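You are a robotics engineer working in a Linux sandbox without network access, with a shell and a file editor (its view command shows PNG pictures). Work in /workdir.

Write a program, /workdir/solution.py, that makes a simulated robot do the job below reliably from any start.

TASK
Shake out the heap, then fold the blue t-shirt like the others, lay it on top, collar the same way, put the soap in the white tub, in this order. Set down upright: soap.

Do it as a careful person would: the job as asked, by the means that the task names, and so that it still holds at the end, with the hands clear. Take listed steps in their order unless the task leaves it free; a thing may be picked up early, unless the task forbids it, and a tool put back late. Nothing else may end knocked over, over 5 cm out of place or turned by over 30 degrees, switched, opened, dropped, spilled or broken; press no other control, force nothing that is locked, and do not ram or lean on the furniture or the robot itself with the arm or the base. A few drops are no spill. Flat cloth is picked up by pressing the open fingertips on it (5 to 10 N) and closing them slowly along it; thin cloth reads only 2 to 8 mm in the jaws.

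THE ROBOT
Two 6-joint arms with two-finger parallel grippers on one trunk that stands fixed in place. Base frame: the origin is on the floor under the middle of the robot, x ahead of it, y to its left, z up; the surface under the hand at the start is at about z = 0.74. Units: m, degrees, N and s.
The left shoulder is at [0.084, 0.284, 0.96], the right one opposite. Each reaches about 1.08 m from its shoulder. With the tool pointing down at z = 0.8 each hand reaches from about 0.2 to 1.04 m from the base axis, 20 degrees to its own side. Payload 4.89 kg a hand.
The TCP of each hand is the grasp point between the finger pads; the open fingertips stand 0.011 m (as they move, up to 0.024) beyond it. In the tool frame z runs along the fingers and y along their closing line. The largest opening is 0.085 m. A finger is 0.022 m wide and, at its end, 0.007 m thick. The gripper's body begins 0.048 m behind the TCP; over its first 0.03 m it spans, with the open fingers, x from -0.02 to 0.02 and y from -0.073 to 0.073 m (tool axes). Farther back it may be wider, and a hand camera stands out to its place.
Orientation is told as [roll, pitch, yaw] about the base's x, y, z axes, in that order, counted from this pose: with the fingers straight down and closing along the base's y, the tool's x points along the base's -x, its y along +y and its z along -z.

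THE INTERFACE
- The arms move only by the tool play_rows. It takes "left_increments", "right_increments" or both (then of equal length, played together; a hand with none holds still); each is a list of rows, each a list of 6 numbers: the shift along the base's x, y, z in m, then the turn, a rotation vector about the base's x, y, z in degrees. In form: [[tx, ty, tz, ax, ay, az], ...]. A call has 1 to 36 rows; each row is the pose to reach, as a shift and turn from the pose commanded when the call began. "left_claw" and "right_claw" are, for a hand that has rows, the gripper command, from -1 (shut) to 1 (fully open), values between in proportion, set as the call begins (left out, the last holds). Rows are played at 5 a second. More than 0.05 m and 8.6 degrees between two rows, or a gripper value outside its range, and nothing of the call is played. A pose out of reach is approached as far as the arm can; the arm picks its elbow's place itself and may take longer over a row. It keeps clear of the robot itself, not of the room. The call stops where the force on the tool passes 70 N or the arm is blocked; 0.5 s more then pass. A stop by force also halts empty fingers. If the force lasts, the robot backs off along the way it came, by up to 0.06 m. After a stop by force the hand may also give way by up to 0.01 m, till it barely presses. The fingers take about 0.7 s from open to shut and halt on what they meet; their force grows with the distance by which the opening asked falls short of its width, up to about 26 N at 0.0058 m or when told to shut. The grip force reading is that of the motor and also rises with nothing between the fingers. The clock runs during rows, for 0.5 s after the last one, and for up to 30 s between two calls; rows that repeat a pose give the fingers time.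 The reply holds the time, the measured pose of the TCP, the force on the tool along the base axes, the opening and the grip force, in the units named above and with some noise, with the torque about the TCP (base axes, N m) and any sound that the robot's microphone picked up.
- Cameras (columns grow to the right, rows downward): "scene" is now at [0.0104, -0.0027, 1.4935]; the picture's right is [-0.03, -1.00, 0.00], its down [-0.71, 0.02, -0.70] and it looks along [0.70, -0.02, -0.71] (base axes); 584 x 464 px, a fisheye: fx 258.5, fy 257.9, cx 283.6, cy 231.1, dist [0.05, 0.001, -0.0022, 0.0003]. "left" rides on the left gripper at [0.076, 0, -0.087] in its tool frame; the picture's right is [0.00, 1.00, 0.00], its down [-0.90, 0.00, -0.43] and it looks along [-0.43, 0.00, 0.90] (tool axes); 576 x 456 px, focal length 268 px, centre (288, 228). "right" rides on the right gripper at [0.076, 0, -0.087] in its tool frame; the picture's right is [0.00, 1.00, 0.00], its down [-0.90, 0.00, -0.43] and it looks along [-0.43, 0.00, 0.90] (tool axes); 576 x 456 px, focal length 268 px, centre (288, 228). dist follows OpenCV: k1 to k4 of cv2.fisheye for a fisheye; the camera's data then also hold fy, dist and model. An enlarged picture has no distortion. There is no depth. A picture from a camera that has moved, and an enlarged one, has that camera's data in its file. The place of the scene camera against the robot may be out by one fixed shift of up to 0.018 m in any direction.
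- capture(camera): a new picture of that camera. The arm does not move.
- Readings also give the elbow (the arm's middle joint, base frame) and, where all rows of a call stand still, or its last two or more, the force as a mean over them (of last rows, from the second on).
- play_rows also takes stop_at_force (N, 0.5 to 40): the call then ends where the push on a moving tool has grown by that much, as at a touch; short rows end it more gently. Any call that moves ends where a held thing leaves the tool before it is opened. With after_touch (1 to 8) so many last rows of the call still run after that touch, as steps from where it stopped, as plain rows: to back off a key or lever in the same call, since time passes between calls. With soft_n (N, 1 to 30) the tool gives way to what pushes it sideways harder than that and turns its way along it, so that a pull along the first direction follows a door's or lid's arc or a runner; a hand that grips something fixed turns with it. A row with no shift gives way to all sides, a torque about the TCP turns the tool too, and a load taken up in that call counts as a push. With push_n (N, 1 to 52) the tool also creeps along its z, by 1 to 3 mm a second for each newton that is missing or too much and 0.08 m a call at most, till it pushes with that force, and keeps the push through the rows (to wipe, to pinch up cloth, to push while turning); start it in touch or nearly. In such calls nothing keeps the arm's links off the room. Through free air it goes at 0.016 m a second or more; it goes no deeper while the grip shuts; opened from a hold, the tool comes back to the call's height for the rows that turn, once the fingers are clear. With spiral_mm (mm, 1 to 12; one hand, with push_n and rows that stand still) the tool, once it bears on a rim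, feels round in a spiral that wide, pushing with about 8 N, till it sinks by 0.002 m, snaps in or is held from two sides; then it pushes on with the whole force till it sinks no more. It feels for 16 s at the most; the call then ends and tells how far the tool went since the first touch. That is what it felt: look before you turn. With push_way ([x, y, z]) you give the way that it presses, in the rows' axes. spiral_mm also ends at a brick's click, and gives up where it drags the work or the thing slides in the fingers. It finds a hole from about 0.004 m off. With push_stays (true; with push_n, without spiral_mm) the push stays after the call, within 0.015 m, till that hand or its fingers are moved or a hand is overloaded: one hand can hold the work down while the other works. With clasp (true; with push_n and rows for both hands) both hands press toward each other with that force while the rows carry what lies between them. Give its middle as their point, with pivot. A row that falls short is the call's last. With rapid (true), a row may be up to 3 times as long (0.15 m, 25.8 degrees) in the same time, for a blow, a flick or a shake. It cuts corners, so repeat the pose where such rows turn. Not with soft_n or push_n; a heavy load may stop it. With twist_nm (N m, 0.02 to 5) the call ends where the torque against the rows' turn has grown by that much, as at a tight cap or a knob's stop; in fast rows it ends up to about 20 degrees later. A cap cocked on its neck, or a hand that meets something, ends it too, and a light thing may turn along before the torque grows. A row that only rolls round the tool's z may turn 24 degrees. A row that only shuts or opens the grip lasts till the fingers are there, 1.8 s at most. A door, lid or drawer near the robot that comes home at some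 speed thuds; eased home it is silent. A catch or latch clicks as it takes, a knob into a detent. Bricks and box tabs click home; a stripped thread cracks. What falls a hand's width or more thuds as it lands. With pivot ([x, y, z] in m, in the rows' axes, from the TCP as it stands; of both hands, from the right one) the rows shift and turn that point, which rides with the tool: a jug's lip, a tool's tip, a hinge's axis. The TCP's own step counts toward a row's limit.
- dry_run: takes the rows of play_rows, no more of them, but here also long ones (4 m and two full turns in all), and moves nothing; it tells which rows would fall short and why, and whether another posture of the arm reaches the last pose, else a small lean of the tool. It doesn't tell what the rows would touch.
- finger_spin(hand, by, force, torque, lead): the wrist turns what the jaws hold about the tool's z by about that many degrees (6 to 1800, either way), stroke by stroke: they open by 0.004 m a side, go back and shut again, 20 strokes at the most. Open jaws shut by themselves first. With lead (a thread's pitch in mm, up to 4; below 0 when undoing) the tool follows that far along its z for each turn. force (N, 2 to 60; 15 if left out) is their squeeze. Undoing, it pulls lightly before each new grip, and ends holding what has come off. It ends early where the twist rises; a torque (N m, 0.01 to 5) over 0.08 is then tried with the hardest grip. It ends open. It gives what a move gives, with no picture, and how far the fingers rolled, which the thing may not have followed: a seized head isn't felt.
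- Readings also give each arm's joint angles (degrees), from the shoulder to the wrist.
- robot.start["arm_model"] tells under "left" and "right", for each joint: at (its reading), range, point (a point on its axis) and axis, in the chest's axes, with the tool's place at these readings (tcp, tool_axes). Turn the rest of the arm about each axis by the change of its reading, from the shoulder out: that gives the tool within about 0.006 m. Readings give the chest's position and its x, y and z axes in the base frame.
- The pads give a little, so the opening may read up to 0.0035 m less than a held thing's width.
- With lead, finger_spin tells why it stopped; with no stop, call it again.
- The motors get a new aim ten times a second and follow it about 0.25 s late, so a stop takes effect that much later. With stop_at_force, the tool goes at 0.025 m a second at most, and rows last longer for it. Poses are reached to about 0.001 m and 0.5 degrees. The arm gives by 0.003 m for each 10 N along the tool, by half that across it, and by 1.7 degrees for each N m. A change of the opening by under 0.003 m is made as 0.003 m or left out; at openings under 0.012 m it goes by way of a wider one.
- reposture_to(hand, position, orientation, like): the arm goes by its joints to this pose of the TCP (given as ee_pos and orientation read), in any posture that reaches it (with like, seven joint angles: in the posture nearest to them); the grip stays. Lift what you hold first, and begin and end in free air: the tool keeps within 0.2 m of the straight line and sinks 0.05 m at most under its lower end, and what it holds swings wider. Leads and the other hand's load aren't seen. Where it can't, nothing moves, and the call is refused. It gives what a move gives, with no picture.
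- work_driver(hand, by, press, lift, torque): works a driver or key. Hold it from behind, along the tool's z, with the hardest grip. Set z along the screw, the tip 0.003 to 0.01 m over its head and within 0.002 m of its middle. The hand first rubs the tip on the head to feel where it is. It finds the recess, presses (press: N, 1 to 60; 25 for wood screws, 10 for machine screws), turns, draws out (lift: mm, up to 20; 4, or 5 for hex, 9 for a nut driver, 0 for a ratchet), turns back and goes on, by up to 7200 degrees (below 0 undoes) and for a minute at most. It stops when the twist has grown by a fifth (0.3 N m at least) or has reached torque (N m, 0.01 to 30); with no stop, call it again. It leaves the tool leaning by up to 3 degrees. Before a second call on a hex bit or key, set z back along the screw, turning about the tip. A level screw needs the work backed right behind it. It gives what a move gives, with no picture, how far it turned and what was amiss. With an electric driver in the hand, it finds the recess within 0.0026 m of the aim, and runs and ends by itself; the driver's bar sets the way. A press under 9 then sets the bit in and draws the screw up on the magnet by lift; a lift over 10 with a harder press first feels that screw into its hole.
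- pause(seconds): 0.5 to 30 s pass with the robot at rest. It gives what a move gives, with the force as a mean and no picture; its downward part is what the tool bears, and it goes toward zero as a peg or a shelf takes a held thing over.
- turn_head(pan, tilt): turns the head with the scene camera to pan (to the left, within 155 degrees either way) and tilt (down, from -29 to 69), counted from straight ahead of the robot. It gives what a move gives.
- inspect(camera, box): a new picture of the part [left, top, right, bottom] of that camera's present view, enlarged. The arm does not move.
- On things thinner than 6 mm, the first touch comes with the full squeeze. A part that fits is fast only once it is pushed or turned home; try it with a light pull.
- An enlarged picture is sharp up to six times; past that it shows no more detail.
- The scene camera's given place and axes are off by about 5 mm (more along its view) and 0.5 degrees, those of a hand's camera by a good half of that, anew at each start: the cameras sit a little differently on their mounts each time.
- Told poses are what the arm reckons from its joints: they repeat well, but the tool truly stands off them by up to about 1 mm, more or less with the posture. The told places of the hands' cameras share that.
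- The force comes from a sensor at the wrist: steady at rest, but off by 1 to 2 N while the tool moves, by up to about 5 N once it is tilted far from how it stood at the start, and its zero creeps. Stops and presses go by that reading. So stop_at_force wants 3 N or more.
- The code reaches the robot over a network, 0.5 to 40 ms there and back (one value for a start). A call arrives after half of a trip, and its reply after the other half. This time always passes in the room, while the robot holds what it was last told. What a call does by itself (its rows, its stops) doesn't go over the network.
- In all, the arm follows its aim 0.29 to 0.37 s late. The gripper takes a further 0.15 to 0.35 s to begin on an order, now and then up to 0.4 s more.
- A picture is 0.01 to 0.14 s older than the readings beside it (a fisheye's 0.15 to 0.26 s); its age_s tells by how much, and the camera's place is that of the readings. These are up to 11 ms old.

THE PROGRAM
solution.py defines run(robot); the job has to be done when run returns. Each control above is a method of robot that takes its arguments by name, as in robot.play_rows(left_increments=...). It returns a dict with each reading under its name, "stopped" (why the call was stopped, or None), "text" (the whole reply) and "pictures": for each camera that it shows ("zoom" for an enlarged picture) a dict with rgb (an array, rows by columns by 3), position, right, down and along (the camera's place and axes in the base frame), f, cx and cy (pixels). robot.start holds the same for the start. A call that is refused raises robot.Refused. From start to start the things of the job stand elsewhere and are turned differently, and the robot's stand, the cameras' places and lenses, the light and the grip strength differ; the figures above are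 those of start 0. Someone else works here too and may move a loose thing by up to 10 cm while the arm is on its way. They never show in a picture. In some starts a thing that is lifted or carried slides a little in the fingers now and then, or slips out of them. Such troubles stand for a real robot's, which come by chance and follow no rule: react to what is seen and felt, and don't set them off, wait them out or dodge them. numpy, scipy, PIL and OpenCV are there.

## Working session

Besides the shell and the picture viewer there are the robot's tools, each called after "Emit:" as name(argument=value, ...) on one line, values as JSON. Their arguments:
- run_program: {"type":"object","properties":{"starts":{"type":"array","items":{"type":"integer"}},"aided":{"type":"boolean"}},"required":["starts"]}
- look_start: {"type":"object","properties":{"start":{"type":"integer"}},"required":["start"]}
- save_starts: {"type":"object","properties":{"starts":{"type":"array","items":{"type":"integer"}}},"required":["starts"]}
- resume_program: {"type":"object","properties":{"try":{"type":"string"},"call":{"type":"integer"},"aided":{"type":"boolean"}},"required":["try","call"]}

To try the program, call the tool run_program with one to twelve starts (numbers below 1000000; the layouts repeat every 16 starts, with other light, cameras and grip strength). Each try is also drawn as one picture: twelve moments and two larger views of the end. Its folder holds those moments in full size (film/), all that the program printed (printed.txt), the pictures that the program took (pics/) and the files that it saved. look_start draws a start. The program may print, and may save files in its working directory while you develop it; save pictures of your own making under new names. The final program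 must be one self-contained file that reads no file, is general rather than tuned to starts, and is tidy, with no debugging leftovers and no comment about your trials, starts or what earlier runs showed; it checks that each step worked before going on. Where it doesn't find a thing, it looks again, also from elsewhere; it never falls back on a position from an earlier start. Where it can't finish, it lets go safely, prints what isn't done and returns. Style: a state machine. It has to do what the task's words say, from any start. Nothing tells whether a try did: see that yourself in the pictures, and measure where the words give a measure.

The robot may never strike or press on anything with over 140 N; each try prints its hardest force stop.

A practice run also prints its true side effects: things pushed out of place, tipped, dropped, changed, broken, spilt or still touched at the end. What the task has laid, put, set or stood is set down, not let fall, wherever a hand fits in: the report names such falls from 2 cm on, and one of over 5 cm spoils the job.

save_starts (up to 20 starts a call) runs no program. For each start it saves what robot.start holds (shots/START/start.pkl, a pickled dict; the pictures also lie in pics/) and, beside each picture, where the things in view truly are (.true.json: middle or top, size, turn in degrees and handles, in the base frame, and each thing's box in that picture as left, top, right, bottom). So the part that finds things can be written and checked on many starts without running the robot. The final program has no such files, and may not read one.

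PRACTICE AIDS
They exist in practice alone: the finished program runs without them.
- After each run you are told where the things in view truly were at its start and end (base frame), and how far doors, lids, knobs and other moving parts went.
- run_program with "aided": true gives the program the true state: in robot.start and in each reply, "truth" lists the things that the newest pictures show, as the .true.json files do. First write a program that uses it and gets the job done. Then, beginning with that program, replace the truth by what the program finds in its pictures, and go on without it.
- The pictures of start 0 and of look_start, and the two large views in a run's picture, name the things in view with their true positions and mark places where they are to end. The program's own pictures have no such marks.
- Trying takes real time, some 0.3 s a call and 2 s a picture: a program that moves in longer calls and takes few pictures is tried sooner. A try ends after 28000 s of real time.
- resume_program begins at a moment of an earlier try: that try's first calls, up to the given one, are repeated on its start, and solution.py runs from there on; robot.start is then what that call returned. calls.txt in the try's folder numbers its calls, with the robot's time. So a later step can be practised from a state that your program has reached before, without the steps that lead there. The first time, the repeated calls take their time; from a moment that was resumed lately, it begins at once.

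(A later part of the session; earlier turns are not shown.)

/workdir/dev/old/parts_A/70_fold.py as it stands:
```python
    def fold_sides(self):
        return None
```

```bash
cd /workdir; cat dev/parts/30_sight.py dev/parts/40_shirt.py
```

```text
# ---------------------------------------------------------------- seeing

def project(picture, points):
    """The pixels at which points of the base frame appear."""
    offset = points - np.array(picture["position"])
    x, y, z = (offset @ np.array(picture[axis]) for axis in ("right", "down", "along"))
    if picture.get("model") == "fisheye":
        radius = np.hypot(x, y) + 1e-12
        angle = np.arctan2(radius, z)
        scale = angle * np.polyval([*picture["dist"][::-1], 1], angle ** 2) / radius
    else:
        scale = 1 / np.maximum(z, 1e-3)
    return np.stack([picture["cx"] + picture["f"] * scale * x,
                     picture["cy"] + picture.get("fy", picture["f"]) * scale * y], -1)


def opened(mask, size):
    return cv2.morphologyEx(mask.astype(np.uint8), cv2.MORPH_OPEN, np.ones((size, size), np.uint8))


def area_of(outline):
    """Signed: positive for an outline that runs anticlockwise."""
    return (perp(outline) * np.roll(outline, -1, 0)).sum() / 2


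def hull_of(points):
    return cv2.convexHull(points.astype(np.float32))[:, 0]


def square_up(outline, model):
    """The box around a roughly rectangular outline, turned as its four sides are on the mean."""
    yaw = cv2.minAreaRect(outline.astype(np.float32))[2]
    for _ in range(2):
        slants = []
        for way in heading(yaw + np.arange(0, 360, 90)):
            out, along = (outline - outline.mean(0)) @ way, (outline - outline.mean(0)) @ perp(way)
            side = (out > 0) & (np.abs(along) < 0.33 * np.ptp(along))
            slants.append(np.polyfit(along[side], out[side], 1)[0] if side.sum() > 5 else 0)
        yaw -= np.degrees(np.mean(slants))
    axes = heading(np.array([yaw, yaw + 90]))
    low, high = np.percentile(outline @ axes.T, [1, 99], axis=0)
    return replace(model, size=(*(high - low), model.size[2]), centre=(low + high) / 2 @ axes, yaw=yaw)


def turned_to(box, yaw):
    """The same box, told from the side that faces most nearly that way."""
    quarters = round(wrap(yaw - box.yaw) / 90)
    size = (box.size[1], box.size[0], box.size[2]) if quarters % 2 else box.size
    return replace(box, size=size, yaw=yaw + wrap(box.yaw - yaw, 90))


def collar_zone(box):
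    """Places where the collar seam of a folded shirt runs if the box's yaw points to the collar."""
    grid = np.array(list(product(np.arange(0.016, 0.075, 0.001), np.arange(-0.045, 0.046, 0.003))))
    return box.centre + np.c_[box.size[0] / 2 - grid[:, 0], grid[:, 1]] @ box.axes


class View:
    """A picture redrawn as a plan of a stretch of the table, with its colours sorted."""

    def __init__(self, picture, centre, half, height=0.004, grain=0.0015):
        self.eye = np.array(picture["position"]) - at((0, 0), 0)
        self.corner, self.height, self.grain = np.add(centre, half), height, grain
        rows, columns = np.indices(np.round(2 * np.array(half) / grain).astype(int))
        self.xy = self.corner - grain * np.stack([rows, columns], -1)
        pixels = project(picture, np.dstack([self.xy, np.full(rows.shape, TABLE_Z + height)])).astype(np.float32)
        self.rgb = cv2.remap(picture["rgb"], pixels, None, cv2.INTER_LINEAR)
        self.seen = ((pixels > 1) & (pixels < np.array(picture["rgb"].shape[1::-1]) - 2)).all(-1)
        r, g, b = cv2.split(np.log(cv2.GaussianBlur(self.rgb.astype(np.float32), (0, 0), 0.8) + 4))
        red, yellow = r - g, g - b
        self.seams = cv2.GaussianBlur(g, (0, 0), 0.003 / grain) - g
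        lit = self.seen & (np.maximum(r, b) > np.log(28))
        woody = lit & (red > 0.03) & (red < 0.4) & (yellow > 0.17) & (yellow < 0.75)
        plain = woody & (red > 0.09) & (yellow > 0.3) & (g > np.log(60))
        wood_red, wood_yellow, wood_light = (np.median(c[plain]) if plain.mean() > 0.03 else usual
                                             for c, usual in ((red, 0.2), (yellow, 0.45), (g, 5.0)))
        cool = lit & (red + yellow < -0.3)
        bright = lit & (g > wood_light - 0.9)
        self.blue = cool & (yellow < 0.25 * (red + yellow))
        self.teal = cool & ~self.blue
        self.red = lit & (red > 0.47) & (yellow < 0.55 * red)
        self.yellow = lit & (yellow - red > wood_yellow - wood_red + 0.17) & (red > -0.06)
        self.white = bright & (np.abs(red - 0.02) < 0.13) & (yellow > -0.1) & (yellow < 0.55 * wood_yellow)
        self.wood = woody & (yellow > 0.55 * wood_yellow) & (red > wood_red - 0.13) & ~self.yellow

    def cells(self, xy):
        """Row and column of places."""
        return (self.corner - xy) / self.grain

    def sample(self, layer, xy):
        return map_coordinates(layer.astype(np.float32), np.moveaxis(self.cells(xy), -1, 0), order=1)

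    def inside(self, outline):
        mask = np.zeros(self.seen.shape, np.uint8)
        cv2.fillPoly(mask, [np.round(self.cells(outline)[:, ::-1]).astype(np.int32)], 1)
        return mask > 0

    def blobs(self, mask, least):
        """The outlines of the patches of at least that area, anticlockwise, the largest first."""
        contours, _ = cv2.findContours(opened(mask, 2 if self.grain > 0.002 else 3), cv2.RETR_EXTERNAL,
                                       cv2.CHAIN_APPROX_NONE)
        outlines = [self.corner - self.grain * c[:, 0, ::-1] for c in contours if len(c) > 8]
        outlines = [o if area_of(o) > 0 else o[::-1] for o in outlines]
        return sorted((o for o in outlines if area_of(o) >= least), key=area_of, reverse=True)

    def shadow(self, xy, height):
        """Where places at that height show in this plan."""
        return self.eye[:2] + (xy - self.eye[:2]) * (self.eye[2] - self.height) / (self.eye[2] - height)

    def beside(self, mask, outline):
        """Which points of an outline have that colour close by."""
        reach = 2 * round(0.012 / self.grain) + 1
        return self.sample(cv2.dilate(opened(mask, 2), np.ones((reach, reach), np.uint8)), outline) > 0.5

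    def fit_box(self, edge, model, taper=0.0):
        """The box whose silhouette passes best through the edge points, and the misfit."""
        points = edge[::max(1, len(edge) // 120)]

        def misfit(v):
            box = replace(model, centre=v[:2], yaw=v[2])
            top = box.corners()
            foot = top + taper * unit(box.centre - top)
            top, foot = self.shadow(top, box.top), self.shadow(foot, box.foot)
            ways = np.r_[box.axes, perp(unit(top - foot))]
            ways = np.r_[ways, -ways].T
            return (points @ ways - (np.r_[top, foot] @ ways).max(0)).max(1)

        middle = (edge.min(0) + edge.max(0)) / 2
        guess = 2 * middle - self.shadow(middle, (model.foot + model.top) / 2)
        starts = sorted((np.r_[guess, yaw] for yaw in range(-90, 90, 15)), key=lambda v: np.abs(misfit(v)).mean())
        fit = min((least_squares(misfit, v, loss="soft_l1", f_scale=0.002, x_scale=[0.01, 0.01, 5], max_nfev=25)
                   for v in starts[:3]), key=lambda f: f.cost)
        return replace(model, centre=fit.x[:2], yaw=wrap(fit.x[2], 180)), np.abs(fit.fun).mean()

    def best_box(self, edges, model, tolerance, taper=0.0):
        enough = 0.9 * sum(model.size[:2]) / self.grain
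        fits = [self.fit_box(edge, model, taper) for edge in edges[:4] if len(edge) > enough]
        box, misfit = min(fits, key=lambda f: f[1], default=(None, np.inf))
        return box if misfit < tolerance else None

    def lifted(self, outline, height):
        """Where an outline of this plan truly is if it lies at that height."""
        return self.eye[:2] + (outline - self.eye[:2]) * (self.eye[2] - height) / (self.eye[2] - self.height)

    def stitching(self, xy):
        """How strongly dark seam lines show around these places."""
        return np.percentile(self.sample(self.seams, xy), 96)

    def find_pile(self):
        """The red top shirt, known by the teal tray around it; its yaw points to its collar."""
        for top in self.blobs(self.red, 0.03):
            box = square_up(self.lifted(top, PILE.foot), PILE)
            whole = np.abs(np.sort(box.size[:2]) - np.sort(PILE.size[:2])).max() < 0.035
            if whole and self.beside(self.teal, top + 0.008 * unit(top - top.mean(0))).mean() > 0.25:
                sides = [turned_to(box, box.yaw + turn) for turn in (0, 90, 180, 270)]
                best = max(sides, key=lambda side: self.stitching(self.shadow(collar_zone(side), PILE.top)))
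                return replace(best, yaw=wrap(best.yaw))
        return None

    def find_shirt(self):
        patches = self.blobs(self.blue, 0.008)
        return Shirt(self, patches[0]) if patches else None

    def find_tub(self):
        wood = np.concatenate([np.empty((0, 2)), *self.blobs(self.wood, 0.02)])
        if not len(wood):
            return None
        table = self.inside(hull_of(wood))
        pale = self.white | self.seen & ~self.wood & ~self.blue & ~self.teal & ~self.red & (self.rgb[..., 1] > 50)
        outlines = self.blobs(opened(pale & table, round(0.02 / self.grain)), 0.035)
        return self.best_box([o[self.beside(self.wood, o)] for o in outlines], TUB, 0.009, taper=0.02)

    def soap_outlines(self, beyond):
        """Yellow patches of the soap's size on the table and off the shirt, whose print is yellow too."""
        mask = self.yellow & (self.xy[..., 0] > beyond)
        for outline in self.blobs(self.blue, 0.01)[:1]:
            mask &= ~self.inside(outline)
        size = 2 * round(0.003 / self.grain) + 1
        mask = cv2.morphologyEx(mask.astype(np.uint8), cv2.MORPH_CLOSE, np.ones((size, size), np.uint8))
        hulls = [self.inside(hull_of(o)) for o in self.blobs(mask, 0.0016) if area_of(o) < 0.016]
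        return [self.blobs(hull, 0)[0] for hull in hulls]

    def find_soap(self, beyond, tolerance=0.004):
        return self.best_box(self.soap_outlines(beyond), SOAP, tolerance)

    def find_table_edge(self, beyond):
        """The x of the table's near edge: where the wood ends, short of a place known to be on it."""
        wood = self.wood.astype(np.float32)
        bare = (self.seen & ~self.wood & ~self.blue & ~self.teal & ~self.red).astype(np.float32)
        band = max(2, round(0.015 / self.grain))
        score = [(wood[k - band:k].mean(0) * bare[k:k + band].mean(0)).mean() for k in range(band, len(wood) - band)]
        x = self.xy[band:len(wood) - band, 0, 0] + self.grain / 2
        score = np.where(x < beyond, score, 0)
        return x[score.argmax()] if score.max() > 0.15 else None


@dataclass
class Frame:
    """Places on a garment: how far up from an origin, and how far to the left of it."""
    origin: np.ndarray
    up: np.ndarray

    @property
    def left(self):
        return perp(self.up)

    def place(self, up, left):
        return self.origin + up * self.up + left * self.left

    def measure(self, xy):
        return (xy - self.origin) @ self.up, (xy - self.origin) @ self.left

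    def span(self, outline, height):
        """Where the outline's right and left sides are at that height."""
        up, left = self.measure(outline)
        band = left[np.abs(up - height) < 0.008]
        return (band.min(), band.max()) if len(band) else (0.0, 0.0)

    def reach(self, outline, offset):
        """Where the outline's lower and upper ends are at that offset from the middle."""
        return Frame(self.origin, -self.left).span(outline, -offset)


@dataclass
class Hem:
    corners: np.ndarray     # as they follow each other anticlockwise round the shirt
    frame: Frame            # from the hem's middle toward the neck
    is_open: bool           # the body lies at its full width behind it


@dataclass
class Packet:
    box: Box                # through the straight part of each edge; its yaw points to the collar
    outline: np.ndarray
    sticks_out: float       # the most that the outline goes beyond the box
    sun: np.ndarray         # middle of the print on the chest, or None

    @property
    def frame(self):
        return Frame(self.box.centre, self.box.axes[0])

    def flaws(self, model, slack):
        """What keeps it from being folded like the model; the limits grow with the slack."""
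        size = np.array(self.box.size[:2])
        up, left = (np.inf, np.inf) if self.sun is None else self.frame.measure(self.sun)
        measures = {"size": (np.abs(size - model.size[:2]).max(), 0.02),
                    "sticking out": (self.sticks_out, 0.014),
                    "squareness": (1 - area_of(self.outline) / size.prod(), 0.07),
                    "collar to the side": (abs(left), 0.016),
                    "collar off the edge": (abs(size[0] / 2 - up - SUN_DEPTH), 0.018)}
        return [name for name, (value, limit) in measures.items() if value > limit * slack]


class Shirt:
    """The blue shirt's outline in a view, and what can be told from it."""
    STEP = 0.002

    def __init__(self, view, blue):
        self.view = view
        hull = view.inside(hull_of(blue))
        _, patch = cv2.connectedComponents(opened(view.yellow | view.white, 5))
        printed = (patch > 0) & (np.bincount(patch.ravel(), hull.ravel()) > 0.6 * np.bincount(patch.ravel()))[patch]
        cloth = view.inside(blue) | (hull & (view.blue | printed))
        cloth = cv2.morphologyEx(cloth.astype(np.uint8), cv2.MORPH_CLOSE, np.ones((3, 3), np.uint8))
        line = gaussian_filter1d(view.blobs(cloth, 0.004)[0], 1.2, axis=0, mode="wrap")
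        run = np.r_[0, np.cumsum(length(np.roll(line, -1, 0) - line))]
        marks = np.arange(0, run[-1], self.STEP)
        self.outline = np.stack([np.interp(marks, run[:-1], c, period=run[-1]) for c in line.T], 1)
        self.mask = view.inside(self.outline)
        self.points = view.xy[self.mask]
        self.shows_print = (self.mask & printed).sum() * view.grain ** 2 > 0.0004
        index = np.arange(len(self.outline))
        self.sharpness = wrap(angle_of(self.point(index + 14) - self.outline)
                              - angle_of(self.outline - self.point(index - 14)))
        self.corners = index[self.sharpness >= np.maximum(maximum_filter1d(self.sharpness, 21, mode="wrap"), 35)]

    def point(self, index):
        return self.outline[index % len(self.outline)]

    def inward(self, place, radius=0.04):
        """The way into the cloth from a place on its outline."""
        distance = length(self.points - place)
        return unit(self.points[distance < distance.min() + radius].mean(0) - place)

    def end(self, way):
        """The corner that sticks out farthest that way."""
        return self.outline[(self.outline @ way + 0.0003 * np.clip(self.sharpness, 0, 110)).argmax()]

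    def partner(self, corner):
        """The corner, about a hem's length from this one, that is freest to be pinched; or None."""
        def merit(k):
            crowd = (length(self.points - self.outline[k]) < 0.05).sum() * self.view.grain ** 2 / (np.pi * 0.05 ** 2)
            return -crowd - abs(length(self.outline[k] - corner) - 0.32)

        near = [k for k in self.corners if 0.27 < length(self.outline[k] - corner) < 0.43]
        return self.outline[max(near, key=merit)] if near else None

    def stitching(self, index):
        """How strongly a seam line runs beside that stretch of the outline."""
        inward = perp(unit(self.point(index + 7) - self.point(index - 7)))
        depths = np.array([np.linspace(d - slant, d + slant, len(index))
                           for d in np.arange(0.009, 0.028, 0.001) for slant in np.arange(-0.006, 0.007, 0.002)])
        return np.median(self.view.sample(self.view.seams, self.point(index) + depths[..., None] * inward), 1).max()

    def hem(self):
        """The hem, if both its corners show: a straight, stitched edge of the right length."""
        found = []
        for first, last in product(self.corners, repeat=2):
            a, b = self.outline[first], self.outline[last]
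            index = first + np.arange(8, (last - first) % len(self.outline) - 8)
            frame = Frame((a + b) / 2, perp(unit(b - a)))
            if not 0.26 < length(b - a) < 0.36 or np.abs(frame.measure(self.point(index))[0]).max() > 0.022:
                continue
            sides = np.array([frame.span(self.outline, height) for height in (0.05, 0.1, 0.15, 0.2)])
            is_open = np.abs(np.abs(sides) - 0.155).max() < 0.04 and frame.reach(self.outline, 0)[1] > 0.35
            found.append((self.stitching(index) + 0.015 * is_open, Hem(np.array([a, b]), frame, is_open)))
        merit, hem = max(found, key=lambda f: f[0], default=(0, None))
        return hem if merit > 0.022 else None

    def neck(self, frame):
        """The point between the two tips of the collar, which lies at the upper end of the frame; or None."""
        top = frame.measure(self.outline)[0].max()
        tips = [p for p in self.outline[self.corners] if frame.measure(p)[0] > top - 0.035]
        pairs = [(a, b) for a, b in product(tips, repeat=2) if abs(length(a - b) - NECK_WIDTH) < 0.02]
        return np.mean(max(pairs, key=lambda pair: frame.measure(pair[0] + pair[1])[0]), 0) if pairs else None

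    def middle(self):
        """The place that is deepest inside the outline."""
        depth = cv2.distanceTransform(np.pad(self.mask, 1).astype(np.uint8), cv2.DIST_L2, 3)[1:-1, 1:-1]
        return self.view.xy[np.unravel_index(depth.argmax(), depth.shape)]

    def packet(self, yaw, height):
        """The shirt taken as a folded one that lies at that height with its collar about that way."""
        outline = self.view.lifted(self.outline, height)
        box = turned_to(square_up(outline, PILE), yaw)
        up, left = Frame(box.centre, box.axes[0]).measure(outline)
        edges, extremes = [], []
        for out, along, size in ((up, left, box.size[1]), (left, up, box.size[0])):
            for sign in (1, -1):
                side = sign * out[(sign * out > 0) & (np.abs(along) < 0.42 * size)]
                edges.append(np.percentile(side, 60) if len(side) else 0)
                extremes.append((sign * out).max())
        far, near, left, right = edges
        box = replace(box, size=(far + near, left + right, PILE.size[2]),
                      centre=box.centre + np.array([far - near, left - right]) / 2 @ box.axes)
        suns = self.view.blobs(self.view.yellow & self.mask, 0.001)
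        sun = self.view.lifted(suns[0].mean(0), height + 0.018) if suns else None
        return Packet(box, outline, np.subtract(extremes, edges).max(), sun)
```

```bash
cd /workdir; cat dev/parts/50_work.py
```

```text
# ---------------------------------------------------------------- working at the table

@dataclass
class Grip:
    place: np.ndarray       # between the fingertips
    inward: np.ndarray      # the jaws close along this line
    yaw: float              # of the two yaws that do so, the one nearer to this is taken
    scoop: float = 0.0      # lean of the fingers toward inward
    slew: float = 90.0      # how far the closing line may be turned to gain reach or room
    floor: float = 0.0      # height of the fingertips


class Bench:
    """What stands on the table, and the hand movements that all the steps share."""

    def __init__(self, robot):
        self.body = Body(robot)
        self.edge = self.pile = self.soap = self.tub = None
        self.lane = 0.0

    def obstacles(self):
        wall = Box((0.2, 4.0, 1.0), centre=np.array([self.edge + TABLE_DEPTH + 0.1, 0.0]))
        tray = replace(TRAY, centre=self.pile.centre, yaw=self.pile.yaw)
        dish = replace(DISH, centre=self.soap.centre, yaw=self.soap.yaw)
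        return [wall, tray, self.pile, self.tub, dish, self.soap]

    def room(self, points, obstacles=None):
        return min(box.distance(points).min() for box in obstacles or self.obstacles())

    def free_span(self, near, far):
        """The right and left ends of the bare table between the tub and the pile, over that stretch of x."""
        xs, ys = np.arange(self.edge + near, self.edge + far, 0.02), np.arange(-0.4, 0.6, 0.005)
        places = np.array([(x, y, 0.0) for y in ys for x in xs])
        _, tray, _, tub, dish, _ = self.obstacles()
        right, left = (np.any(blocked.reshape(len(ys), -1), axis=1) for blocked in
                       (tub.distance(places) < 0.01, (tray.distance(places) < 0) | (dish.distance(places) < 0.015)))
        return ys[right].max(initial=-0.4), ys[left & (ys > ys[right].max(initial=-0.4))].min(initial=0.6)

    def choose_lane(self):
        """The y of the strip of table on which the shirt is worked: with room for the sleeves and for the body."""
        lanes = np.arange(-0.1, 0.3, 0.005)
        spare = np.min([np.minimum(lanes - right, left - lanes) - half for (right, left), half in
                        ((self.free_span(0.08, 0.26), 0.26), (self.free_span(0.26, 0.52), 0.2))], 0)
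        self.lane = float(lanes[(np.minimum(spare, 0) - 0.1 * np.abs(lanes - 0.03)).argmax()])

    def spot(self, depth, aside=0.0):
        return np.array([self.edge + depth, self.lane + aside])

    def overlook(self, hand, place, height):
        """The pose from which a hand's camera sees down on a place."""
        return pose(place - [0, SIDE[hand] * 0.02], height, OUTWARD_YAW[hand])

    def parked(self, hand):
        return self.overlook(hand, self.pile.centre if hand == "left" else self.tub.centre, 0.42)

    def away(self, hand):
        return pose((0.48, SIDE[hand] * 0.7), 0.4, OUTWARD_YAW[hand])

    def travel(self, goals, opening=WIDE, then=None):
        """Takes the hands up, over to their goals and on to the poses of then; one by one if they would meet."""
        body = self.body
        starts = {h: body.pose(h) for h in goals}
        lifts = {h: raised(p, max(p[2], CLEAR)) for h, p in starts.items()}
        overs = {h: raised(p, max(p[2], CLEAR)) for h, p in goals.items()}
        orders = [[overs]] + [[{**lifts, first: overs[first]}, overs] for first in goals if len(goals) > 1]

        def tightest(order):
            stops = [lifts, *order]
            return min(body.gap({h: body.arms[h].fit(a[h] + t * (b[h] - a[h])) for h in goals})
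                       for a, b in zip(stops, stops[1:]) for t in np.linspace(0.1, 0.9, 9))

        order = orders[0] if tightest(orders[0]) > ARM_GAP else max(orders, key=tightest)
        stops = [lifts, *order, goals] + ([{**goals, **then}] if then else [])
        body.move({h: [stop[h] for stop in stops] for h in goals}, [0.4] + [0.6] * len(order) + [0.4, 0.2][:1 + bool(then)],
                  opening, rest=0 if then else 1)

    def pinch_poses(self, hand, grip, opening, obstacles=None):
        """Poses for a pinch that are in reach and clear of other things, each with its awkwardness."""
        arm, obstacles, found = self.body.arms[hand], obstacles or self.obstacles(), []
        slews = [s for s in range(-75, 91, 15) if abs(s) <= grip.slew]
        options = sorted((0.6 * abs(slew) + abs(tilt) + 2 * abs(tip), slew, tilt, tip)
                         for slew, tilt, tip in product(slews, range(-45, 46, 9), (-7, 0, 7)))
        for cost, slew, tilt, tip in options:
            closing = heading(angle_of(grip.inward) + slew)
            yaw = grip.yaw + wrap(angle_of(closing) - 90 - grip.yaw, 180)
            p = pose(grip.place, 0, yaw, tilt * heading(yaw) + (grip.scoop + tip) * closing)
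            if abs(yaw - MIDDLE_YAW[hand]) > 172 or arm.slack(raised(p, grip.floor + 0.03)) < 0.015:
                continue
            points = hand_points(p, opening)
            tips, body = points[:10], points[10:]
            p[2] = grip.floor - tips[:, 2].min()
            points[:, 2] += p[2]
            on_table = body[body[:, 0] > self.edge - 0.02]
            if self.room(body, obstacles) > 0.018 and self.room(tips, obstacles) > 0.002 \
                    and on_table[:, 2].min(initial=1) > 0.015:
                found.append((cost, p))
        return found[:80]

    def plan_pinch(self, *choices, opening, onward=lambda hand, p: []):
        """Of several choices of grips, the least awkward poses that keep the arms apart, also on their onward way."""
        plans = []
        for grips in choices:
            found = [self.pinch_poses(h, grip, opening) for h, grip in grips.items()]
            plans += [(sum(cost for cost, _ in pick), {h: p for h, (_, p) in zip(grips, pick)}) for pick in product(*found)]

        @cache
        def sweep(hand, p):
            arm, p = self.body.arms[hand], np.array(p)
            return [arm.balls(arm.fit(q)) for q in (raised(backed(p, 0.08), CLEAR), p, *onward(hand, p))]

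        for _, poses in sorted(plans, key=lambda plan: plan[0])[:2500]:
            if len(poses) == 1 or all(room_between(*balls) > ARM_GAP
                                      for balls in zip(*(sweep(h, tuple(p)) for h, p in poses.items()))):
                return poses
        return None

    def pinch(self, poses, opening, force=7, thickness=0.008):
        """Presses the open fingertips on the cloth and shuts them along it; a hand that stays empty tries farther in."""
        body = self.body
        if poses is None:
            raise Trouble("the cloth cannot be reached where it should be pinched")
        self.travel({h: backed(poses[h], 0.08) if h in poses else self.parked(h) for h in HANDS}, opening,
                    then={h: backed(p, thickness) for h, p in poses.items()})
        empty = poses
        for attempt in range(3):
            if attempt:
                body.move({h: [backed(poses[h], 0.025)] for h in empty}, 0.1, opening, rest=3)
                poses = {h: shifted(p, 0.008 * self.shirt.inward(p[:2])) for h, p in poses.items()}
                body.move({h: [backed(poses[h], thickness)] for h in empty}, 0.1)
            body.stay(empty, 3 + round(thickness / 0.003), push_n=force)
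            body.stay(empty, 1, 0.0, push_n=force)
            empty = [h for h in poses if body.opening(h) < EMPTY]
            if not empty:
                return {h: body.pose(h) for h in poses}
        raise Trouble("the fingers do not get hold of the cloth")

    def check_hold(self, hands):
        if any(self.body.opening(h) < EMPTY for h in hands):
            raise Trouble("a hand does not hold the cloth")

    def carry(self, stops, speed=0.25, **options):
        """Moves the holding hands through stops, each a pose for every one of them, and checks the hold."""
        self.body.move({h: [stop[h] for stop in stops] for h in stops[0]}, speed, **options)
        self.check_hold(stops[0])

    def comb(self, ways, opening=0.025, far=0.03):
        """Lets go and strokes on, so that the cloth that stood between the fingers lies down."""
        self.body.stay(ways, 1, opening)
        poses = {h: self.body.pose(h) for h in ways}
        self.body.move({h: [shifted(p, far * ways[h], 0.004), shifted(p, (far + 0.02) * ways[h], 0.06)]
                        for h, p in poses.items()}, [0.1, 0.25])

    def stroke(self, paths, speed, opening=0.0):
        """Runs the fingertips along their paths over the cloth, and lifts them off."""
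        self.travel({h: raised(path[0], 0.06) for h, path in paths.items()}, opening, then={h: path[0] for h, path in paths.items()})
        self.body.move({h: [*path[1:], raised(path[-1], 0.05)] for h, path in paths.items()},
                       [speed] * (max(map(len, paths.values())) - 1) + [0.25])

    def shake(self, stop):
        low = {h: raised(p, p[2] - 0.1) for h, p in stop.items()}
        self.carry([low, low, stop, stop] * 2, 0.6, rest=1)

    def look(self):
        """Sees the shirt in the lane from above, and where the things beside it stand by now."""
        body = self.body
        self.travel({"left": pose(self.spot(0.2, 0.07), 0.46, OUTWARD_YAW["left"]), "right": self.parked("right")})
        self.tub = View(body.capture("right"), self.tub.centre, (0.32, 0.32), grain=0.003).find_tub() or self.tub
        picture = body.capture("left")
        self.soap = View(picture, self.soap.centre, (0.2, 0.2), grain=0.002).find_soap(self.edge, 0.002) or self.soap
        view = View(body.enlarge("left", picture, self.spot(0.28), (0.3, 0.27)), self.spot(0.28), (0.34, 0.33))
        self.choose_lane()
        return view.find_shirt()

    def look_at_pile(self):
        self.travel({"left": self.overlook("left", self.pile.centre + [0.03, 0.0], 0.46), "right": self.parked("right")})
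        close = self.body.enlarge("left", self.body.capture("left"), self.pile.centre, (0.19, 0.19))
        return View(close, self.pile.centre, (0.22, 0.22), self.pile.top + 0.006, 0.001).find_shirt()

    def look_around(self):
        """Views of the whole table from the head, with the arms out of the way."""
        self.travel({h: self.away(h) for h in HANDS})
        for pan, tilt in ((0, 45), (25, 40), (-25, 40), (0, 30)):
            self.body.call("turn_head", pan=pan, tilt=tilt)
            yield View(self.body.capture("scene"), (0.75, 0.05), (0.45, 0.8), grain=0.003)
```

```bash
cd /workdir; cat dev/parts/60_job.py
```

```text
# ---------------------------------------------------------------- the job

class Job(Bench):
    """The state machine. A check looks and names the next state; an action is always followed by its check."""
    MOST_ACTIONS = 110
    MOST_TROUBLES = 25

    def __init__(self, robot):
        super().__init__(robot)
        self.steps = ["shake out the heap", "fold the shirt", "lay it on the pile", "put the soap in the tub"]
        self.steps_done = 0
        self.history = []
        self.shirt = self.frame = self.packet = self.plan = self.move = None
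        self.checks = {self.draw: self.examine, self.spread: self.examine, self.retrieve: self.examine,
                       self.smooth: self.examine, self.fold_side: self.check_strip, self.fold_half: self.check_packet,
                       self.stack: self.check_stack, self.align: self.check_stack, self.move_soap: self.check_soap}

    def run(self):
        state, troubles = self.survey, 0
        while state and len(self.history) < self.MOST_ACTIONS and troubles < self.MOST_TROUBLES:
            try:
                following = state()
            except Trouble as trouble:
                print(f"{state.__name__}: {trouble}")
                troubles += 1
                following = state
                self.let_go()
            if state in self.checks:
                self.history.append(self.move if state == self.spread else state.__name__)
            state = self.checks.get(state, following)
        with suppress(Trouble):
            self.travel({h: self.away(h) for h in HANDS})
        if self.steps[self.steps_done:]:
            print("Not done: " + ", ".join(self.steps[self.steps_done:]))

    def in_a_row(self, *actions):
        """How many of the latest actions were among these."""
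        return len(list(takewhile(actions.__contains__, reversed(self.history))))

    def let_go(self):
        """Sets down what the hands still hold, and brings them apart if they are close."""
        body = self.body
        poses = {h: body.pose(h) for h in HANDS if EMPTY < body.opening(h) < 0.016}
        if any(p[2] > CLEAR for p in poses.values()):
            shift = self.spot(0.36) - np.mean([p[:2] for p in poses.values()], 0)
            with suppress(Trouble):
                body.move({h: [raised(shifted(p, shift), height) for height in (0.2, 0.04)] for h, p in poses.items()})
        with suppress(Trouble):
            if poses:
                body.stay(poses, 1, 0.04)
        for hand in sorted(HANDS, key=lambda h: body.pose(h)[0]):
            if body.gap({}) < ARM_GAP:
                p = body.pose(hand)
                with suppress(Trouble):
                    body.move({hand: [raised(shifted(p, (0, SIDE[hand] * 0.1)), max(p[2], CLEAR))]})

    # ------------------------------------------------------------ finding things

    def survey(self):
        """Finds the pile and the tub with the head, then measures everything from above."""
        body = self.body
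        for view in self.look_around():
            self.pile, self.tub = view.find_pile() or self.pile, view.find_tub() or self.tub
            if self.pile and self.tub:
                break
        else:
            raise Trouble("the pile or the white tub is not in view")
        pile = None
        for shift in ((0.08, 0.0), (0.0, 0.06), (0.14, -0.1)):
            self.travel({"left": self.overlook("left", self.pile.centre + shift, 0.46), "right": self.parked("right")})
            picture = body.capture("left")
            view = View(picture, self.pile.centre + [0.05, -0.12], (0.45, 0.35), grain=0.002)
            self.edge = view.find_table_edge(self.pile.centre[0] - 0.1) or self.edge
            self.soap = view.find_soap(self.pile.centre[0] - 0.15) or self.soap
            close = body.enlarge("left", picture, self.pile.centre, (0.17, 0.17))
            pile = View(close, self.pile.centre, (0.2, 0.2), grain=0.001).find_pile() or pile
            if pile and self.edge and self.soap:
                self.pile = pile
                self.choose_lane()
                return self.examine
        raise Trouble("the soap, the pile or the table's edge is not in view")

    # ------------------------------------------------------------ shaking out

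    def examine(self):
        """Picks the move that gets the shirt nearer to lying flat, face down, with its hem far."""
        self.steps_done = 0
        shirt = self.shirt = self.look()
        if shirt is None or self.in_a_row("draw") % 4 == 3:
            return self.retrieve
        hem = shirt.hem()
        self.frame = self.laid_out(hem)
        if self.frame:
            if min(self.frame.reach(shirt.outline, out)[1] for out in (-0.1, 0.1)) > SHIRT_LENGTH - 0.018:
                self.steps_done = 1
                return self.check_strip
            if self.in_a_row("smooth") < 3:
                return self.smooth
        for self.move, choices in self.spreads(hem):
            self.plan = self.plan_pinch(*choices, opening=0.034)
            if self.plan:
                return self.spread
        return self.draw

    def laid_out(self, hem):
        """The frame from the neck toward the hem if the shirt lies ready to be folded, else None."""
        shirt = self.shirt
        if not hem or not hem.is_open or shirt.shows_print or area_of(shirt.outline) < 0.76 * SHIRT_AREA:
            return None
        neck = shirt.neck(hem.frame)
        if neck is None or neck[0] < self.edge - 0.01 or self.in_a_row("smooth", "hem") == 0:
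            return None
        frame = Frame(neck, unit(hem.frame.origin - neck))
        sides = np.abs([frame.span(shirt.outline, up) for up in (0.08, 0.3, 0.38)])
        return frame if abs(angle_of(frame.up)) < 15 and sides.min() > 0.135 and sides.sum(1).min() > 0.295 else None

    def spreads(self, hem):
        """The pairs of corners to spread the shirt by, the most promising first."""
        shirt = self.shirt
        if hem and hem.is_open:
            right, left = hem.corners[::-1] if shirt.shows_print else hem.corners
            if abs(turn_to_level(left, right)) < 125 and self.in_a_row("hem", "smooth") < 2:
                along = unit(right - left)
                yield "hem", [{h: Grip(corner + 0.003 * hem.frame.up + 0.01 * SIDE[h] * along, along, -turn_to_level(left, right))
                               for h, corner in zip(HANDS, (left, right))}]
            sleeves = [shirt.end(unit(unit(corner - hem.frame.origin) + 0.4 * hem.frame.up)) for corner in hem.corners]
            yield "side", [grips for pair in zip(hem.corners, sleeves) for grips in self.corner_grips(*pair)]
        if not self.history or self.in_a_row("open") >= 4:
            return
        if hem:
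            yield "open", self.corner_grips(*hem.corners)
        tip = shirt.end(AHEAD)
        pair = (tip, shirt.partner(tip)) if self.in_a_row("draw", "retrieve") else [shirt.end(unit([-1, y])) for y in (0.8, -0.8)]
        if pair[1] is not None and length(pair[0] - pair[1]) > 0.17:
            yield "open", self.corner_grips(*pair)

    def corner_grip(self, corner, yaw):
        inward = self.shirt.inward(corner)
        place = corner + 0.018 * inward
        place[0] = max(place[0], self.edge + 0.015)
        return Grip(place, perp(inward), yaw)

    def corner_grips(self, *corners):
        """The ways in which the two hands can take two corners without crossing."""
        return [{h: self.corner_grip(corner, OUTWARD_YAW[h] / 2 - 0.6 * turn_to_level(*pair)) for h, corner in zip(HANDS, pair)}
                for pair in (corners, corners[::-1]) if abs(turn_to_level(*pair)) < 125]

    def draw(self):
        """Takes the shirt up by its nearest corner, so that the farthest one comes to trail."""
        corner = self.shirt.end(-AHEAD)
        plan = self.plan_pinch(*({h: self.corner_grip(corner, OUTWARD_YAW[h] / 3)} for h in HANDS), opening=0.045)
        self.draw_in(self.pinch(plan, 0.045, thickness=0.014))

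    def retrieve(self):
        """Takes the shirt up by its middle, wherever it lies."""
        shirt = self.shirt = next(filter(None, (view.find_shirt() for view in self.look_around())), None)
        if shirt is None:
            raise Trouble("the blue shirt is not in view")
        place = shirt.middle()
        under = [box for box in self.obstacles()[1:4] if box.distance(np.array([[*place, 0]]))[0] < 0.03]
        floor = max([box.top + 0.005 for box in under], default=0)
        place = shirt.view.lifted(place, floor + 0.02)
        plan = self.plan_pinch(*({h: Grip(place, AHEAD, OUTWARD_YAW[h], floor=floor)} for h in HANDS), opening=0.06)
        self.draw_in(self.pinch(plan, 0.06, thickness=0.03))

    def draw_in(self, holds):
        """Shakes the shirt from one hand and draws it onto the table over the edge."""
        (hand, held), = holds.items()
        high = {hand: pose(self.spot(0.16), 0.58, held[3])}
        self.carry([{hand: raised(held, 0.16 + 2.2 * max(0, abs(held[1] - self.lane) - 0.15))}, high], 0.4)
        self.shake(high)
        end = self.spot(min(0.53, 0.95 - self.edge), SIDE[hand] * 0.08)
        way = [(self.spot(-0.05), 0.56), (self.spot(-0.05), 0.2), (self.spot(0.06), 0.06), (end, 0.025)]
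        self.carry([{hand: pose(place, height, held[3])} for place, height in way], [0.3, 0.4, 0.25, 0.25])
        self.body.stay([hand], 1, 0.045)

    def spread(self):
        """Shakes the shirt out between two corners and draws it flat onto the table over the edge."""
        held = self.pinch(self.plan, 0.034, thickness=0.01)
        line, middle = held["left"][:2] - held["right"][:2], (held["left"][:2] + held["right"][:2]) / 2
        turn, width = turn_to_level(held["left"][:2], held["right"][:2]), min(length(line), 0.46)
        yaws = {h: np.clip(held[h][3] + turn, MIDDLE_YAW[h] - 150, MIDDLE_YAW[h] + 150) for h in HANDS}

        def lifting(t):
            centre, way = middle + t * (self.spot(0.1) - middle), heading(angle_of(line) + t * turn)
            return {h: pose(centre + SIDE[h] * way * width / 2, 0.06 + 0.52 * t ** 1.5, p[3] + t * (yaws[h] - p[3]),
                            p[4:] * (1 - t * t)) for h, p in held.items()}

        def stop(depth, height, wider=0.0, free=(-1, 1)):
            ys = np.clip(self.lane + np.array([1, -1]) * (width + wider) / 2, *free)
            return {h: pose((self.edge + depth, y), height, yaws[h]) for h, y in zip(HANDS, ys)}

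        self.carry([lifting(t) for t in np.linspace(0, 1, 5)], 0.4)
        self.carry([stop(0.1, 0.58, min(0.1, 0.48 - width))], stop_at_force=3)
        width = self.body.pose("left")[1] - self.body.pose("right")[1] - 0.012
        self.shake(stop(0.1, 0.6))
        free = np.add(self.free_span(0.35, 0.55), (0.05, -0.05))
        front = max(-0.09, 0.28 - self.edge)
        end = 0.44 if self.move == "hem" and self.shirt.shows_print else 0.48
        self.carry([stop(front, 0.58), stop(front, 0.25), stop(0.1, 0.11), stop(0.3, 0.09), stop(end - 0.04, 0.05, free=free),
                    stop(end, 0.014, free=free)], [0.3, 0.4, 0.25, 0.25, 0.25, 0.25])
        self.comb({h: unit([1, 0.5 * SIDE[h]]) for h in HANDS}, 0.03, 0.015)

    def smooth(self):
        """Flicks the hem over where it has turned back."""
        frame = self.frame
        ends = {h: min(frame.reach(self.shirt.outline, SIDE[h] * 0.1)[1], SHIRT_LENGTH - 0.025) for h in HANDS}
        self.stroke({h: [pose(frame.place(end + step, SIDE[h] * 0.1), height, OUTWARD_YAW[h], 20 * frame.up)
                         for step, height in ((-0.055, 0.006), (-0.02, 0.006), (-0.005, 0.016), (0.03, 0.016))]
                     for h, end in ends.items()}, 0.06)
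```

```bash
cd /workdir; cat dev/parts/70_fold.py dev/parts/80_soap.py dev/parts/90_run.py
```

```text
    # ------------------------------------------------------------ folding

    def check_strip(self):
        """Finds what still lies outside the strip that the shirt is to be folded to."""
        if self.in_a_row("fold_side", "fold_half"):
            self.shirt = self.look()
            neck = self.shirt and self.shirt.neck(Frame(self.frame.origin, -self.frame.up))
            if neck is None or length(neck - self.frame.origin) > 0.05 or self.in_a_row("fold_side", "fold_half") > 6:
                return self.examine
            self.frame = Frame(neck, unit(self.frame.place(SHIRT_LENGTH, 0) - neck))
        outline, half = self.shirt.outline, self.pile.size[1] / 2
        up, left = self.frame.measure(outline)
        for hand in HANDS:
            out = SIDE[hand] * left
            corner = np.where(up > 0.36, out + 0.5 * up, -1).argmax()
            sleeve = np.where(up < 0.3, out - 0.5 * np.maximum(0, up - 0.16), -1).argmax()
            self.plan = hand, {h: outline[k] for h, k in ((hand, corner), (OTHER[hand], sleeve)) if out[k] > half + 0.017}
            if self.plan[1]:
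                return self.fold_side
        sides = np.abs([self.frame.span(outline, height) for height in (0.06, 0.15, 0.25, 0.35, 0.43)])
        if sides.min() < half - 0.03 or np.median(sides.sum(1)) < 2 * half - 0.022 or up.max() < SHIRT_LENGTH - 0.025:
            return self.examine
        return self.fold_half

    def fold_side(self):
        """Folds one side in over the back: its own hand takes the hem corner, the other hand the sleeve."""
        (hand, ends), frame = self.plan, self.frame
        side, other = SIDE[hand], OTHER[hand]
        combs = {hand: -0.8 * side * frame.left, other: -0.4 * side * frame.left}

        def grip(h, depth):
            if h == hand:
                return Grip(ends[h] - 0.02 * frame.up - 0.008 * side * frame.left, frame.left, 0, slew=45)
            return Grip(ends[h] + depth * self.shirt.inward(ends[h], 0.08), frame.up, OUTWARD_YAW[h], slew=45)

        def way(h, p, hem_lean):
            in_bend, least, height, end, lean = (0.022, 0.03, 0.03, 0.018, hem_lean) if h == hand else (0.052, 0.07, 0.07, 0.024, 40)
            up, left = frame.measure(p[:2])
            goal = min(self.pile.size[1] + in_bend - side * left, side * left - least)
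            path = arc(p, frame.place(up, side * goal), height, end, lean)
            return [*path, shifted(path[-1], 0.05 * combs[h], 0.06)]

        for depth, hem_lean in product((0.016, 0.028, 0.045, 0.065), (35, 15)):
            plan = self.plan_pinch({h: grip(h, depth) for h in ends}, opening=0.032, onward=partial(way, hem_lean=hem_lean))
            if plan:
                break
        held = self.pinch(plan, 0.032)
        self.body.move({h: way(h, p, hem_lean)[:-1] for h, p in held.items()}, 0.15)
        self.check_hold(held)
        self.comb({h: combs[h] for h in held})

    def fold_half(self):
        """Draws the strip nearer by its shoulders and lays them over onto the hem."""
        outline, frame = self.shirt.outline, self.frame
        grips = {}
        for h, edge in zip(HANDS, frame.span(outline, 0.05)[::-1]):
            out = SIDE[h] * np.clip(abs(edge) - 0.024, 0.068, 0.082)
            grips[h] = Grip(frame.place(frame.reach(outline, out)[0] + 0.02, out), frame.up, OUTWARD_YAW[h], scoop=4, slew=15)
        held = self.pinch(self.plan_pinch(grips, opening=0.044), 0.044, thickness=0.012)
        drawn = -frame.up * min(0.18, frame.origin[0] - 0.27)
        self.carry([{h: shifted(p, share * drawn, 0.018) for h, p in held.items()} for share in (0.02, 1)], 0.15)
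        hem = np.median([frame.reach(outline, out)[1] for out in (-0.06, -0.03, 0, 0.03, 0.06)])
        aside = np.mean(frame.span(outline, hem - 0.06))
        paths = {}
        for h, p in held.items():
            up, left = frame.measure(p[:2])
            paths[h] = arc(self.body.pose(h), frame.place(hem - up - 0.01, left + aside) + drawn, 0.16, 0.022, 40)
        self.body.move(paths, 0.2)
        self.check_hold(HANDS)
        self.comb({h: frame.up for h in HANDS})

    def slack(self):
        """Each folding that had to be done again makes the checks a little less strict."""
        return min(1 + 0.08 * (self.history.count("fold_half") - 1), 1.4)

    def check_packet(self):
        self.shirt = self.look()
        if self.shirt is None:
            return self.examine
        self.packet = self.shirt.packet(angle_of(self.frame.up), 0.012)
        if self.packet.box.size[0] > 0.4:
            return self.check_strip
        flaws = self.packet.flaws(self.pile, 1.15 * self.slack())
        if flaws or self.in_a_row("stack") > 2:
            print("The fold is not neat: " + ", ".join(flaws))
            return self.examine
        self.steps_done = 2
        return self.stack

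    # ------------------------------------------------------------ stacking

    def stack(self):
        """Lifts the folded shirt by its two sides, near the collar, and draws it onto the pile."""
        box, frame, pile, right_arm = self.packet.box, self.packet.frame, self.pile, self.body.arms["right"]
        ahead, hang = box.size[0] / 2 - 0.04, box.size[0] - 0.04
        sides = dict(zip(HANDS, frame.span(self.packet.outline, ahead)[::-1]))
        grips = {h: Grip(frame.place(ahead, sides[h] - SIDE[h] * 0.02), -SIDE[h] * frame.left, 90 - 90 * SIDE[h], scoop=10, slew=0)
                 for h in HANDS}
        held = self.pinch(self.plan_pinch(grips, opening=0.06), 0.06, force=9, thickness=0.02)

        def stop(centre, yaw, back, height):
            """The hands as they hold the shirt lying at that place, drawn back and raised."""
            axes = Frame(centre, heading(yaw))
            return {h: pose(axes.place(ahead - back, sides[h] - SIDE[h] * 0.024), height, p[3] + yaw - box.yaw,
                            -SIDE[h] * 25 * axes.left) for h, p in held.items()}

        goal, nearer = pile.centre, 0.005 * unit(right_arm.base[:2] - pile.centre)
        while right_arm.slack(right_arm.fit(stop(goal, pile.yaw, 0, pile.top + 0.015)["right"])) < 0.004:
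            goal = goal + nearer
        lift = [(0.02, 0.06), (0.09, hang - 0.04), (0.14, hang + 0.08)]
        lay = [(hang + 0.03, hang + 0.035), (hang + 0.02, hang - 0.02), (0.09, 0.09), (0.03, 0.035), (0.0, 0.015)]
        self.carry([stop(box.centre, box.yaw, *step) for step in lift], 0.15)
        self.carry([stop(goal, pile.yaw, back, pile.top + height) for back, height in lay], [0.2] + [0.15] * 4)
        if length(goal - pile.centre) > 0.008:
            self.comb({"right": -pile.axes[1]}, 0.04)
            self.carry([{"left": stop(pile.centre, pile.yaw, 0, pile.top + 0.015)["left"]}], 0.08)
            self.comb({"left": pile.axes[1]}, 0.04)
        else:
            self.comb({h: SIDE[h] * pile.axes[1] for h in HANDS}, 0.04)

    def check_stack(self):
        shirt = self.shirt = self.look_at_pile()
        if shirt is None or length(shirt.middle() - self.pile.centre) > 0.15:
            return self.check_packet
        self.packet = shirt.packet(self.pile.yaw, shirt.view.height)
        flaws = self.packet.flaws(self.pile, self.slack())
        askew = np.abs((self.packet.box.corners() - self.pile.corners()) @ self.pile.axes.T).max() > 0.019 * self.slack()
        if flaws or askew and self.in_a_row("align") >= 3:
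            print("The shirt does not lie neatly on the pile: " + ", ".join(flaws))
            return self.retrieve
        if askew:
            return self.align
        self.steps_done = 3
        return self.check_soap

    def align(self):
        """Pulls the shirt into place on the pile by the edge that has to lead."""
        box = self.packet.box
        shifts = self.pile.corners() - box.corners()
        edges = [((box.corners()[k] + box.corners()[k - 1]) / 2, (shifts[k] + shifts[k - 1]) / 2) for k in range(4)]
        place, shift = max(edges, key=lambda edge: unit(edge[0] - box.centre) @ edge[1])
        inward = unit(box.centre - place)
        grip = Grip(place + 0.018 * inward, inward, -45, scoop=7, slew=0, floor=self.pile.top + 0.005)
        held = self.pinch(self.plan_pinch({"left": grip}, opening=0.055), 0.055, force=9, thickness=0.015)["left"]
        self.carry([{"left": shifted(held, share * shift, 0.012)} for share in (0, 1)], 0.06)
        self.comb({"left": -inward}, 0.04, 0.02)

    # ------------------------------------------------------------ the soap

    def see_soap(self, place):
        """The soap as a hand's camera sees it from above and aside of that place; or None."""
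        hand = "left" if place[1] > self.lane - 0.02 else "right"
        for shift in ((-0.06, 0.0), (0.0, SIDE[hand] * 0.04)):
            self.travel({hand: self.overlook(hand, place + shift, 0.28), OTHER[hand]: self.away(OTHER[hand])})
            soap = View(self.body.capture(hand), place, (0.17, 0.17), grain=0.001).find_soap(self.edge)
            if soap:
                return soap
        return None

    def find_soap(self):
        soap = self.see_soap(self.soap.centre)
        if soap:
            return soap
        for outline in [o for view in self.look_around() for o in view.soap_outlines(self.edge)][:3]:
            soap = self.see_soap(outline.mean(0))
            if soap:
                return soap
        raise Trouble("the soap is not in view")

    def find_tub(self):
        self.travel({"left": self.away("left"), "right": self.parked("right")})
        tub = View(self.body.capture("right"), self.tub.centre, (0.32, 0.32), grain=0.003).find_tub()
        tub = tub or next(filter(None, (view.find_tub() for view in self.look_around())), None)
        if tub is None:
            raise Trouble("the white tub is not in view")
        return tub

    def check_soap(self):
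        self.tub = self.find_tub()
        self.soap = self.find_soap()
        self.choose_lane()
        if self.tub.distance(np.c_[self.soap.corners(), np.zeros(4) - 1]).max() < -0.015:
            self.steps_done = 4
            return None
        return self.move_soap

    def move_soap(self):
        """Carries the soap into the tub, or as far as the middle of the table for the other hand to take it on."""
        body, soap = self.body, self.soap
        grip = Grip(soap.centre, soap.axes[1], 0, slew=0, floor=0.026)
        options = [(cost + 5 * (h == "left"), h, p) for h in HANDS for cost, p in self.pinch_poses(h, grip, 0.07, self.obstacles()[:-2])]
        if not options:
            raise Trouble("the soap cannot be reached")
        _, hand, p = min(options, key=lambda option: option[0])
        self.travel({hand: backed(p, 0.1), OTHER[hand]: self.away(OTHER[hand])}, 0.07)
        seen = View(body.capture(hand), soap.centre, (0.1, 0.1), grain=0.001).find_soap(self.edge)
        if seen is None or length(seen.centre - soap.centre) > 0.012 or abs(wrap(seen.yaw - soap.yaw, 180)) > 12:
            raise Trouble("the soap is no longer where it was")
        body.move({hand: [backed(p, 0.06), p]}, [0.2, 0.08])
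        body.stay([hand], 1, 0.0)
        try:
            if abs(body.opening(hand) - SOAP.size[1]) > 0.006:
                raise Trouble("the hand does not hold the soap")
            self.carry_soap(hand, body.pose(hand))
        finally:
            self.soap = replace(soap, centre=body.pose(hand)[:2])
            self.set_down(hand)

    def soap_goal(self, hand, held, *places):
        """The hand's pose, turned least, with the soap upright at the first of these places that it reaches; or None."""
        for place, turn in product(places, sorted(range(-180, 181, 15), key=abs)):
            p = pose(place, held[2], held[3] + turn, length(held[4:]) * heading(angle_of(held[4:]) + turn))
            if abs(p[3] - MIDDLE_YAW[hand]) < 150 and self.body.arms[hand].slack(p) > 0.015:
                return p
        return None

    def carry_soap(self, hand, held):
        """Takes the soap over the tub's rim and down inside; where that cannot be done, to the middle of the table."""
        low, over, tub = 0.018, TUB.top + 0.025, self.tub
        gate = self.soap_goal(hand, held, *(self.spot(depth) for depth in np.arange(held[0] - self.edge, 0, -0.03)))
        relay = self.soap_goal(hand, held, *(self.spot(depth) for depth in (0.25, 0.2, 0.15)))
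        if gate is None or relay is None:
            raise Trouble("the soap cannot be carried upright")
        goal = self.soap_goal(hand, held, *(tub.centre + shift * unit(gate[:2] - tub.centre) for shift in (0, 0.03)))
        self.carry([{hand: shifted(p, 0, low)} for p in (held, gate)], [0.08, 0.15])
        if goal is not None:
            self.carry([{hand: shifted(p, 0, over)} for p in (gate, gate, goal)], 0.15)
            if not self.body.move({hand: [shifted(goal, 0, low)]}, 0.1, stop_at_force=4):
                return
            self.carry([{hand: shifted(p, 0, over)} for p in (goal, goal, relay)], 0.15)
        self.carry([{hand: shifted(relay, 0, low)}], 0.15)

    def set_down(self, hand):
        """Lowers what the hand holds till it stands, lets go and rises."""
        body = self.body
        if body.opening(hand) > 0.016:
            body.move({hand: [raised(body.pose(hand), 0.004)]}, 0.02, stop_at_force=4)
        body.stay([hand], 1, min(body.opening(hand) + 0.025, WIDE))
        body.move({hand: [backed(body.pose(hand), 0.1)]}, 0.12)
def run(robot):
    Job(robot).run()
```

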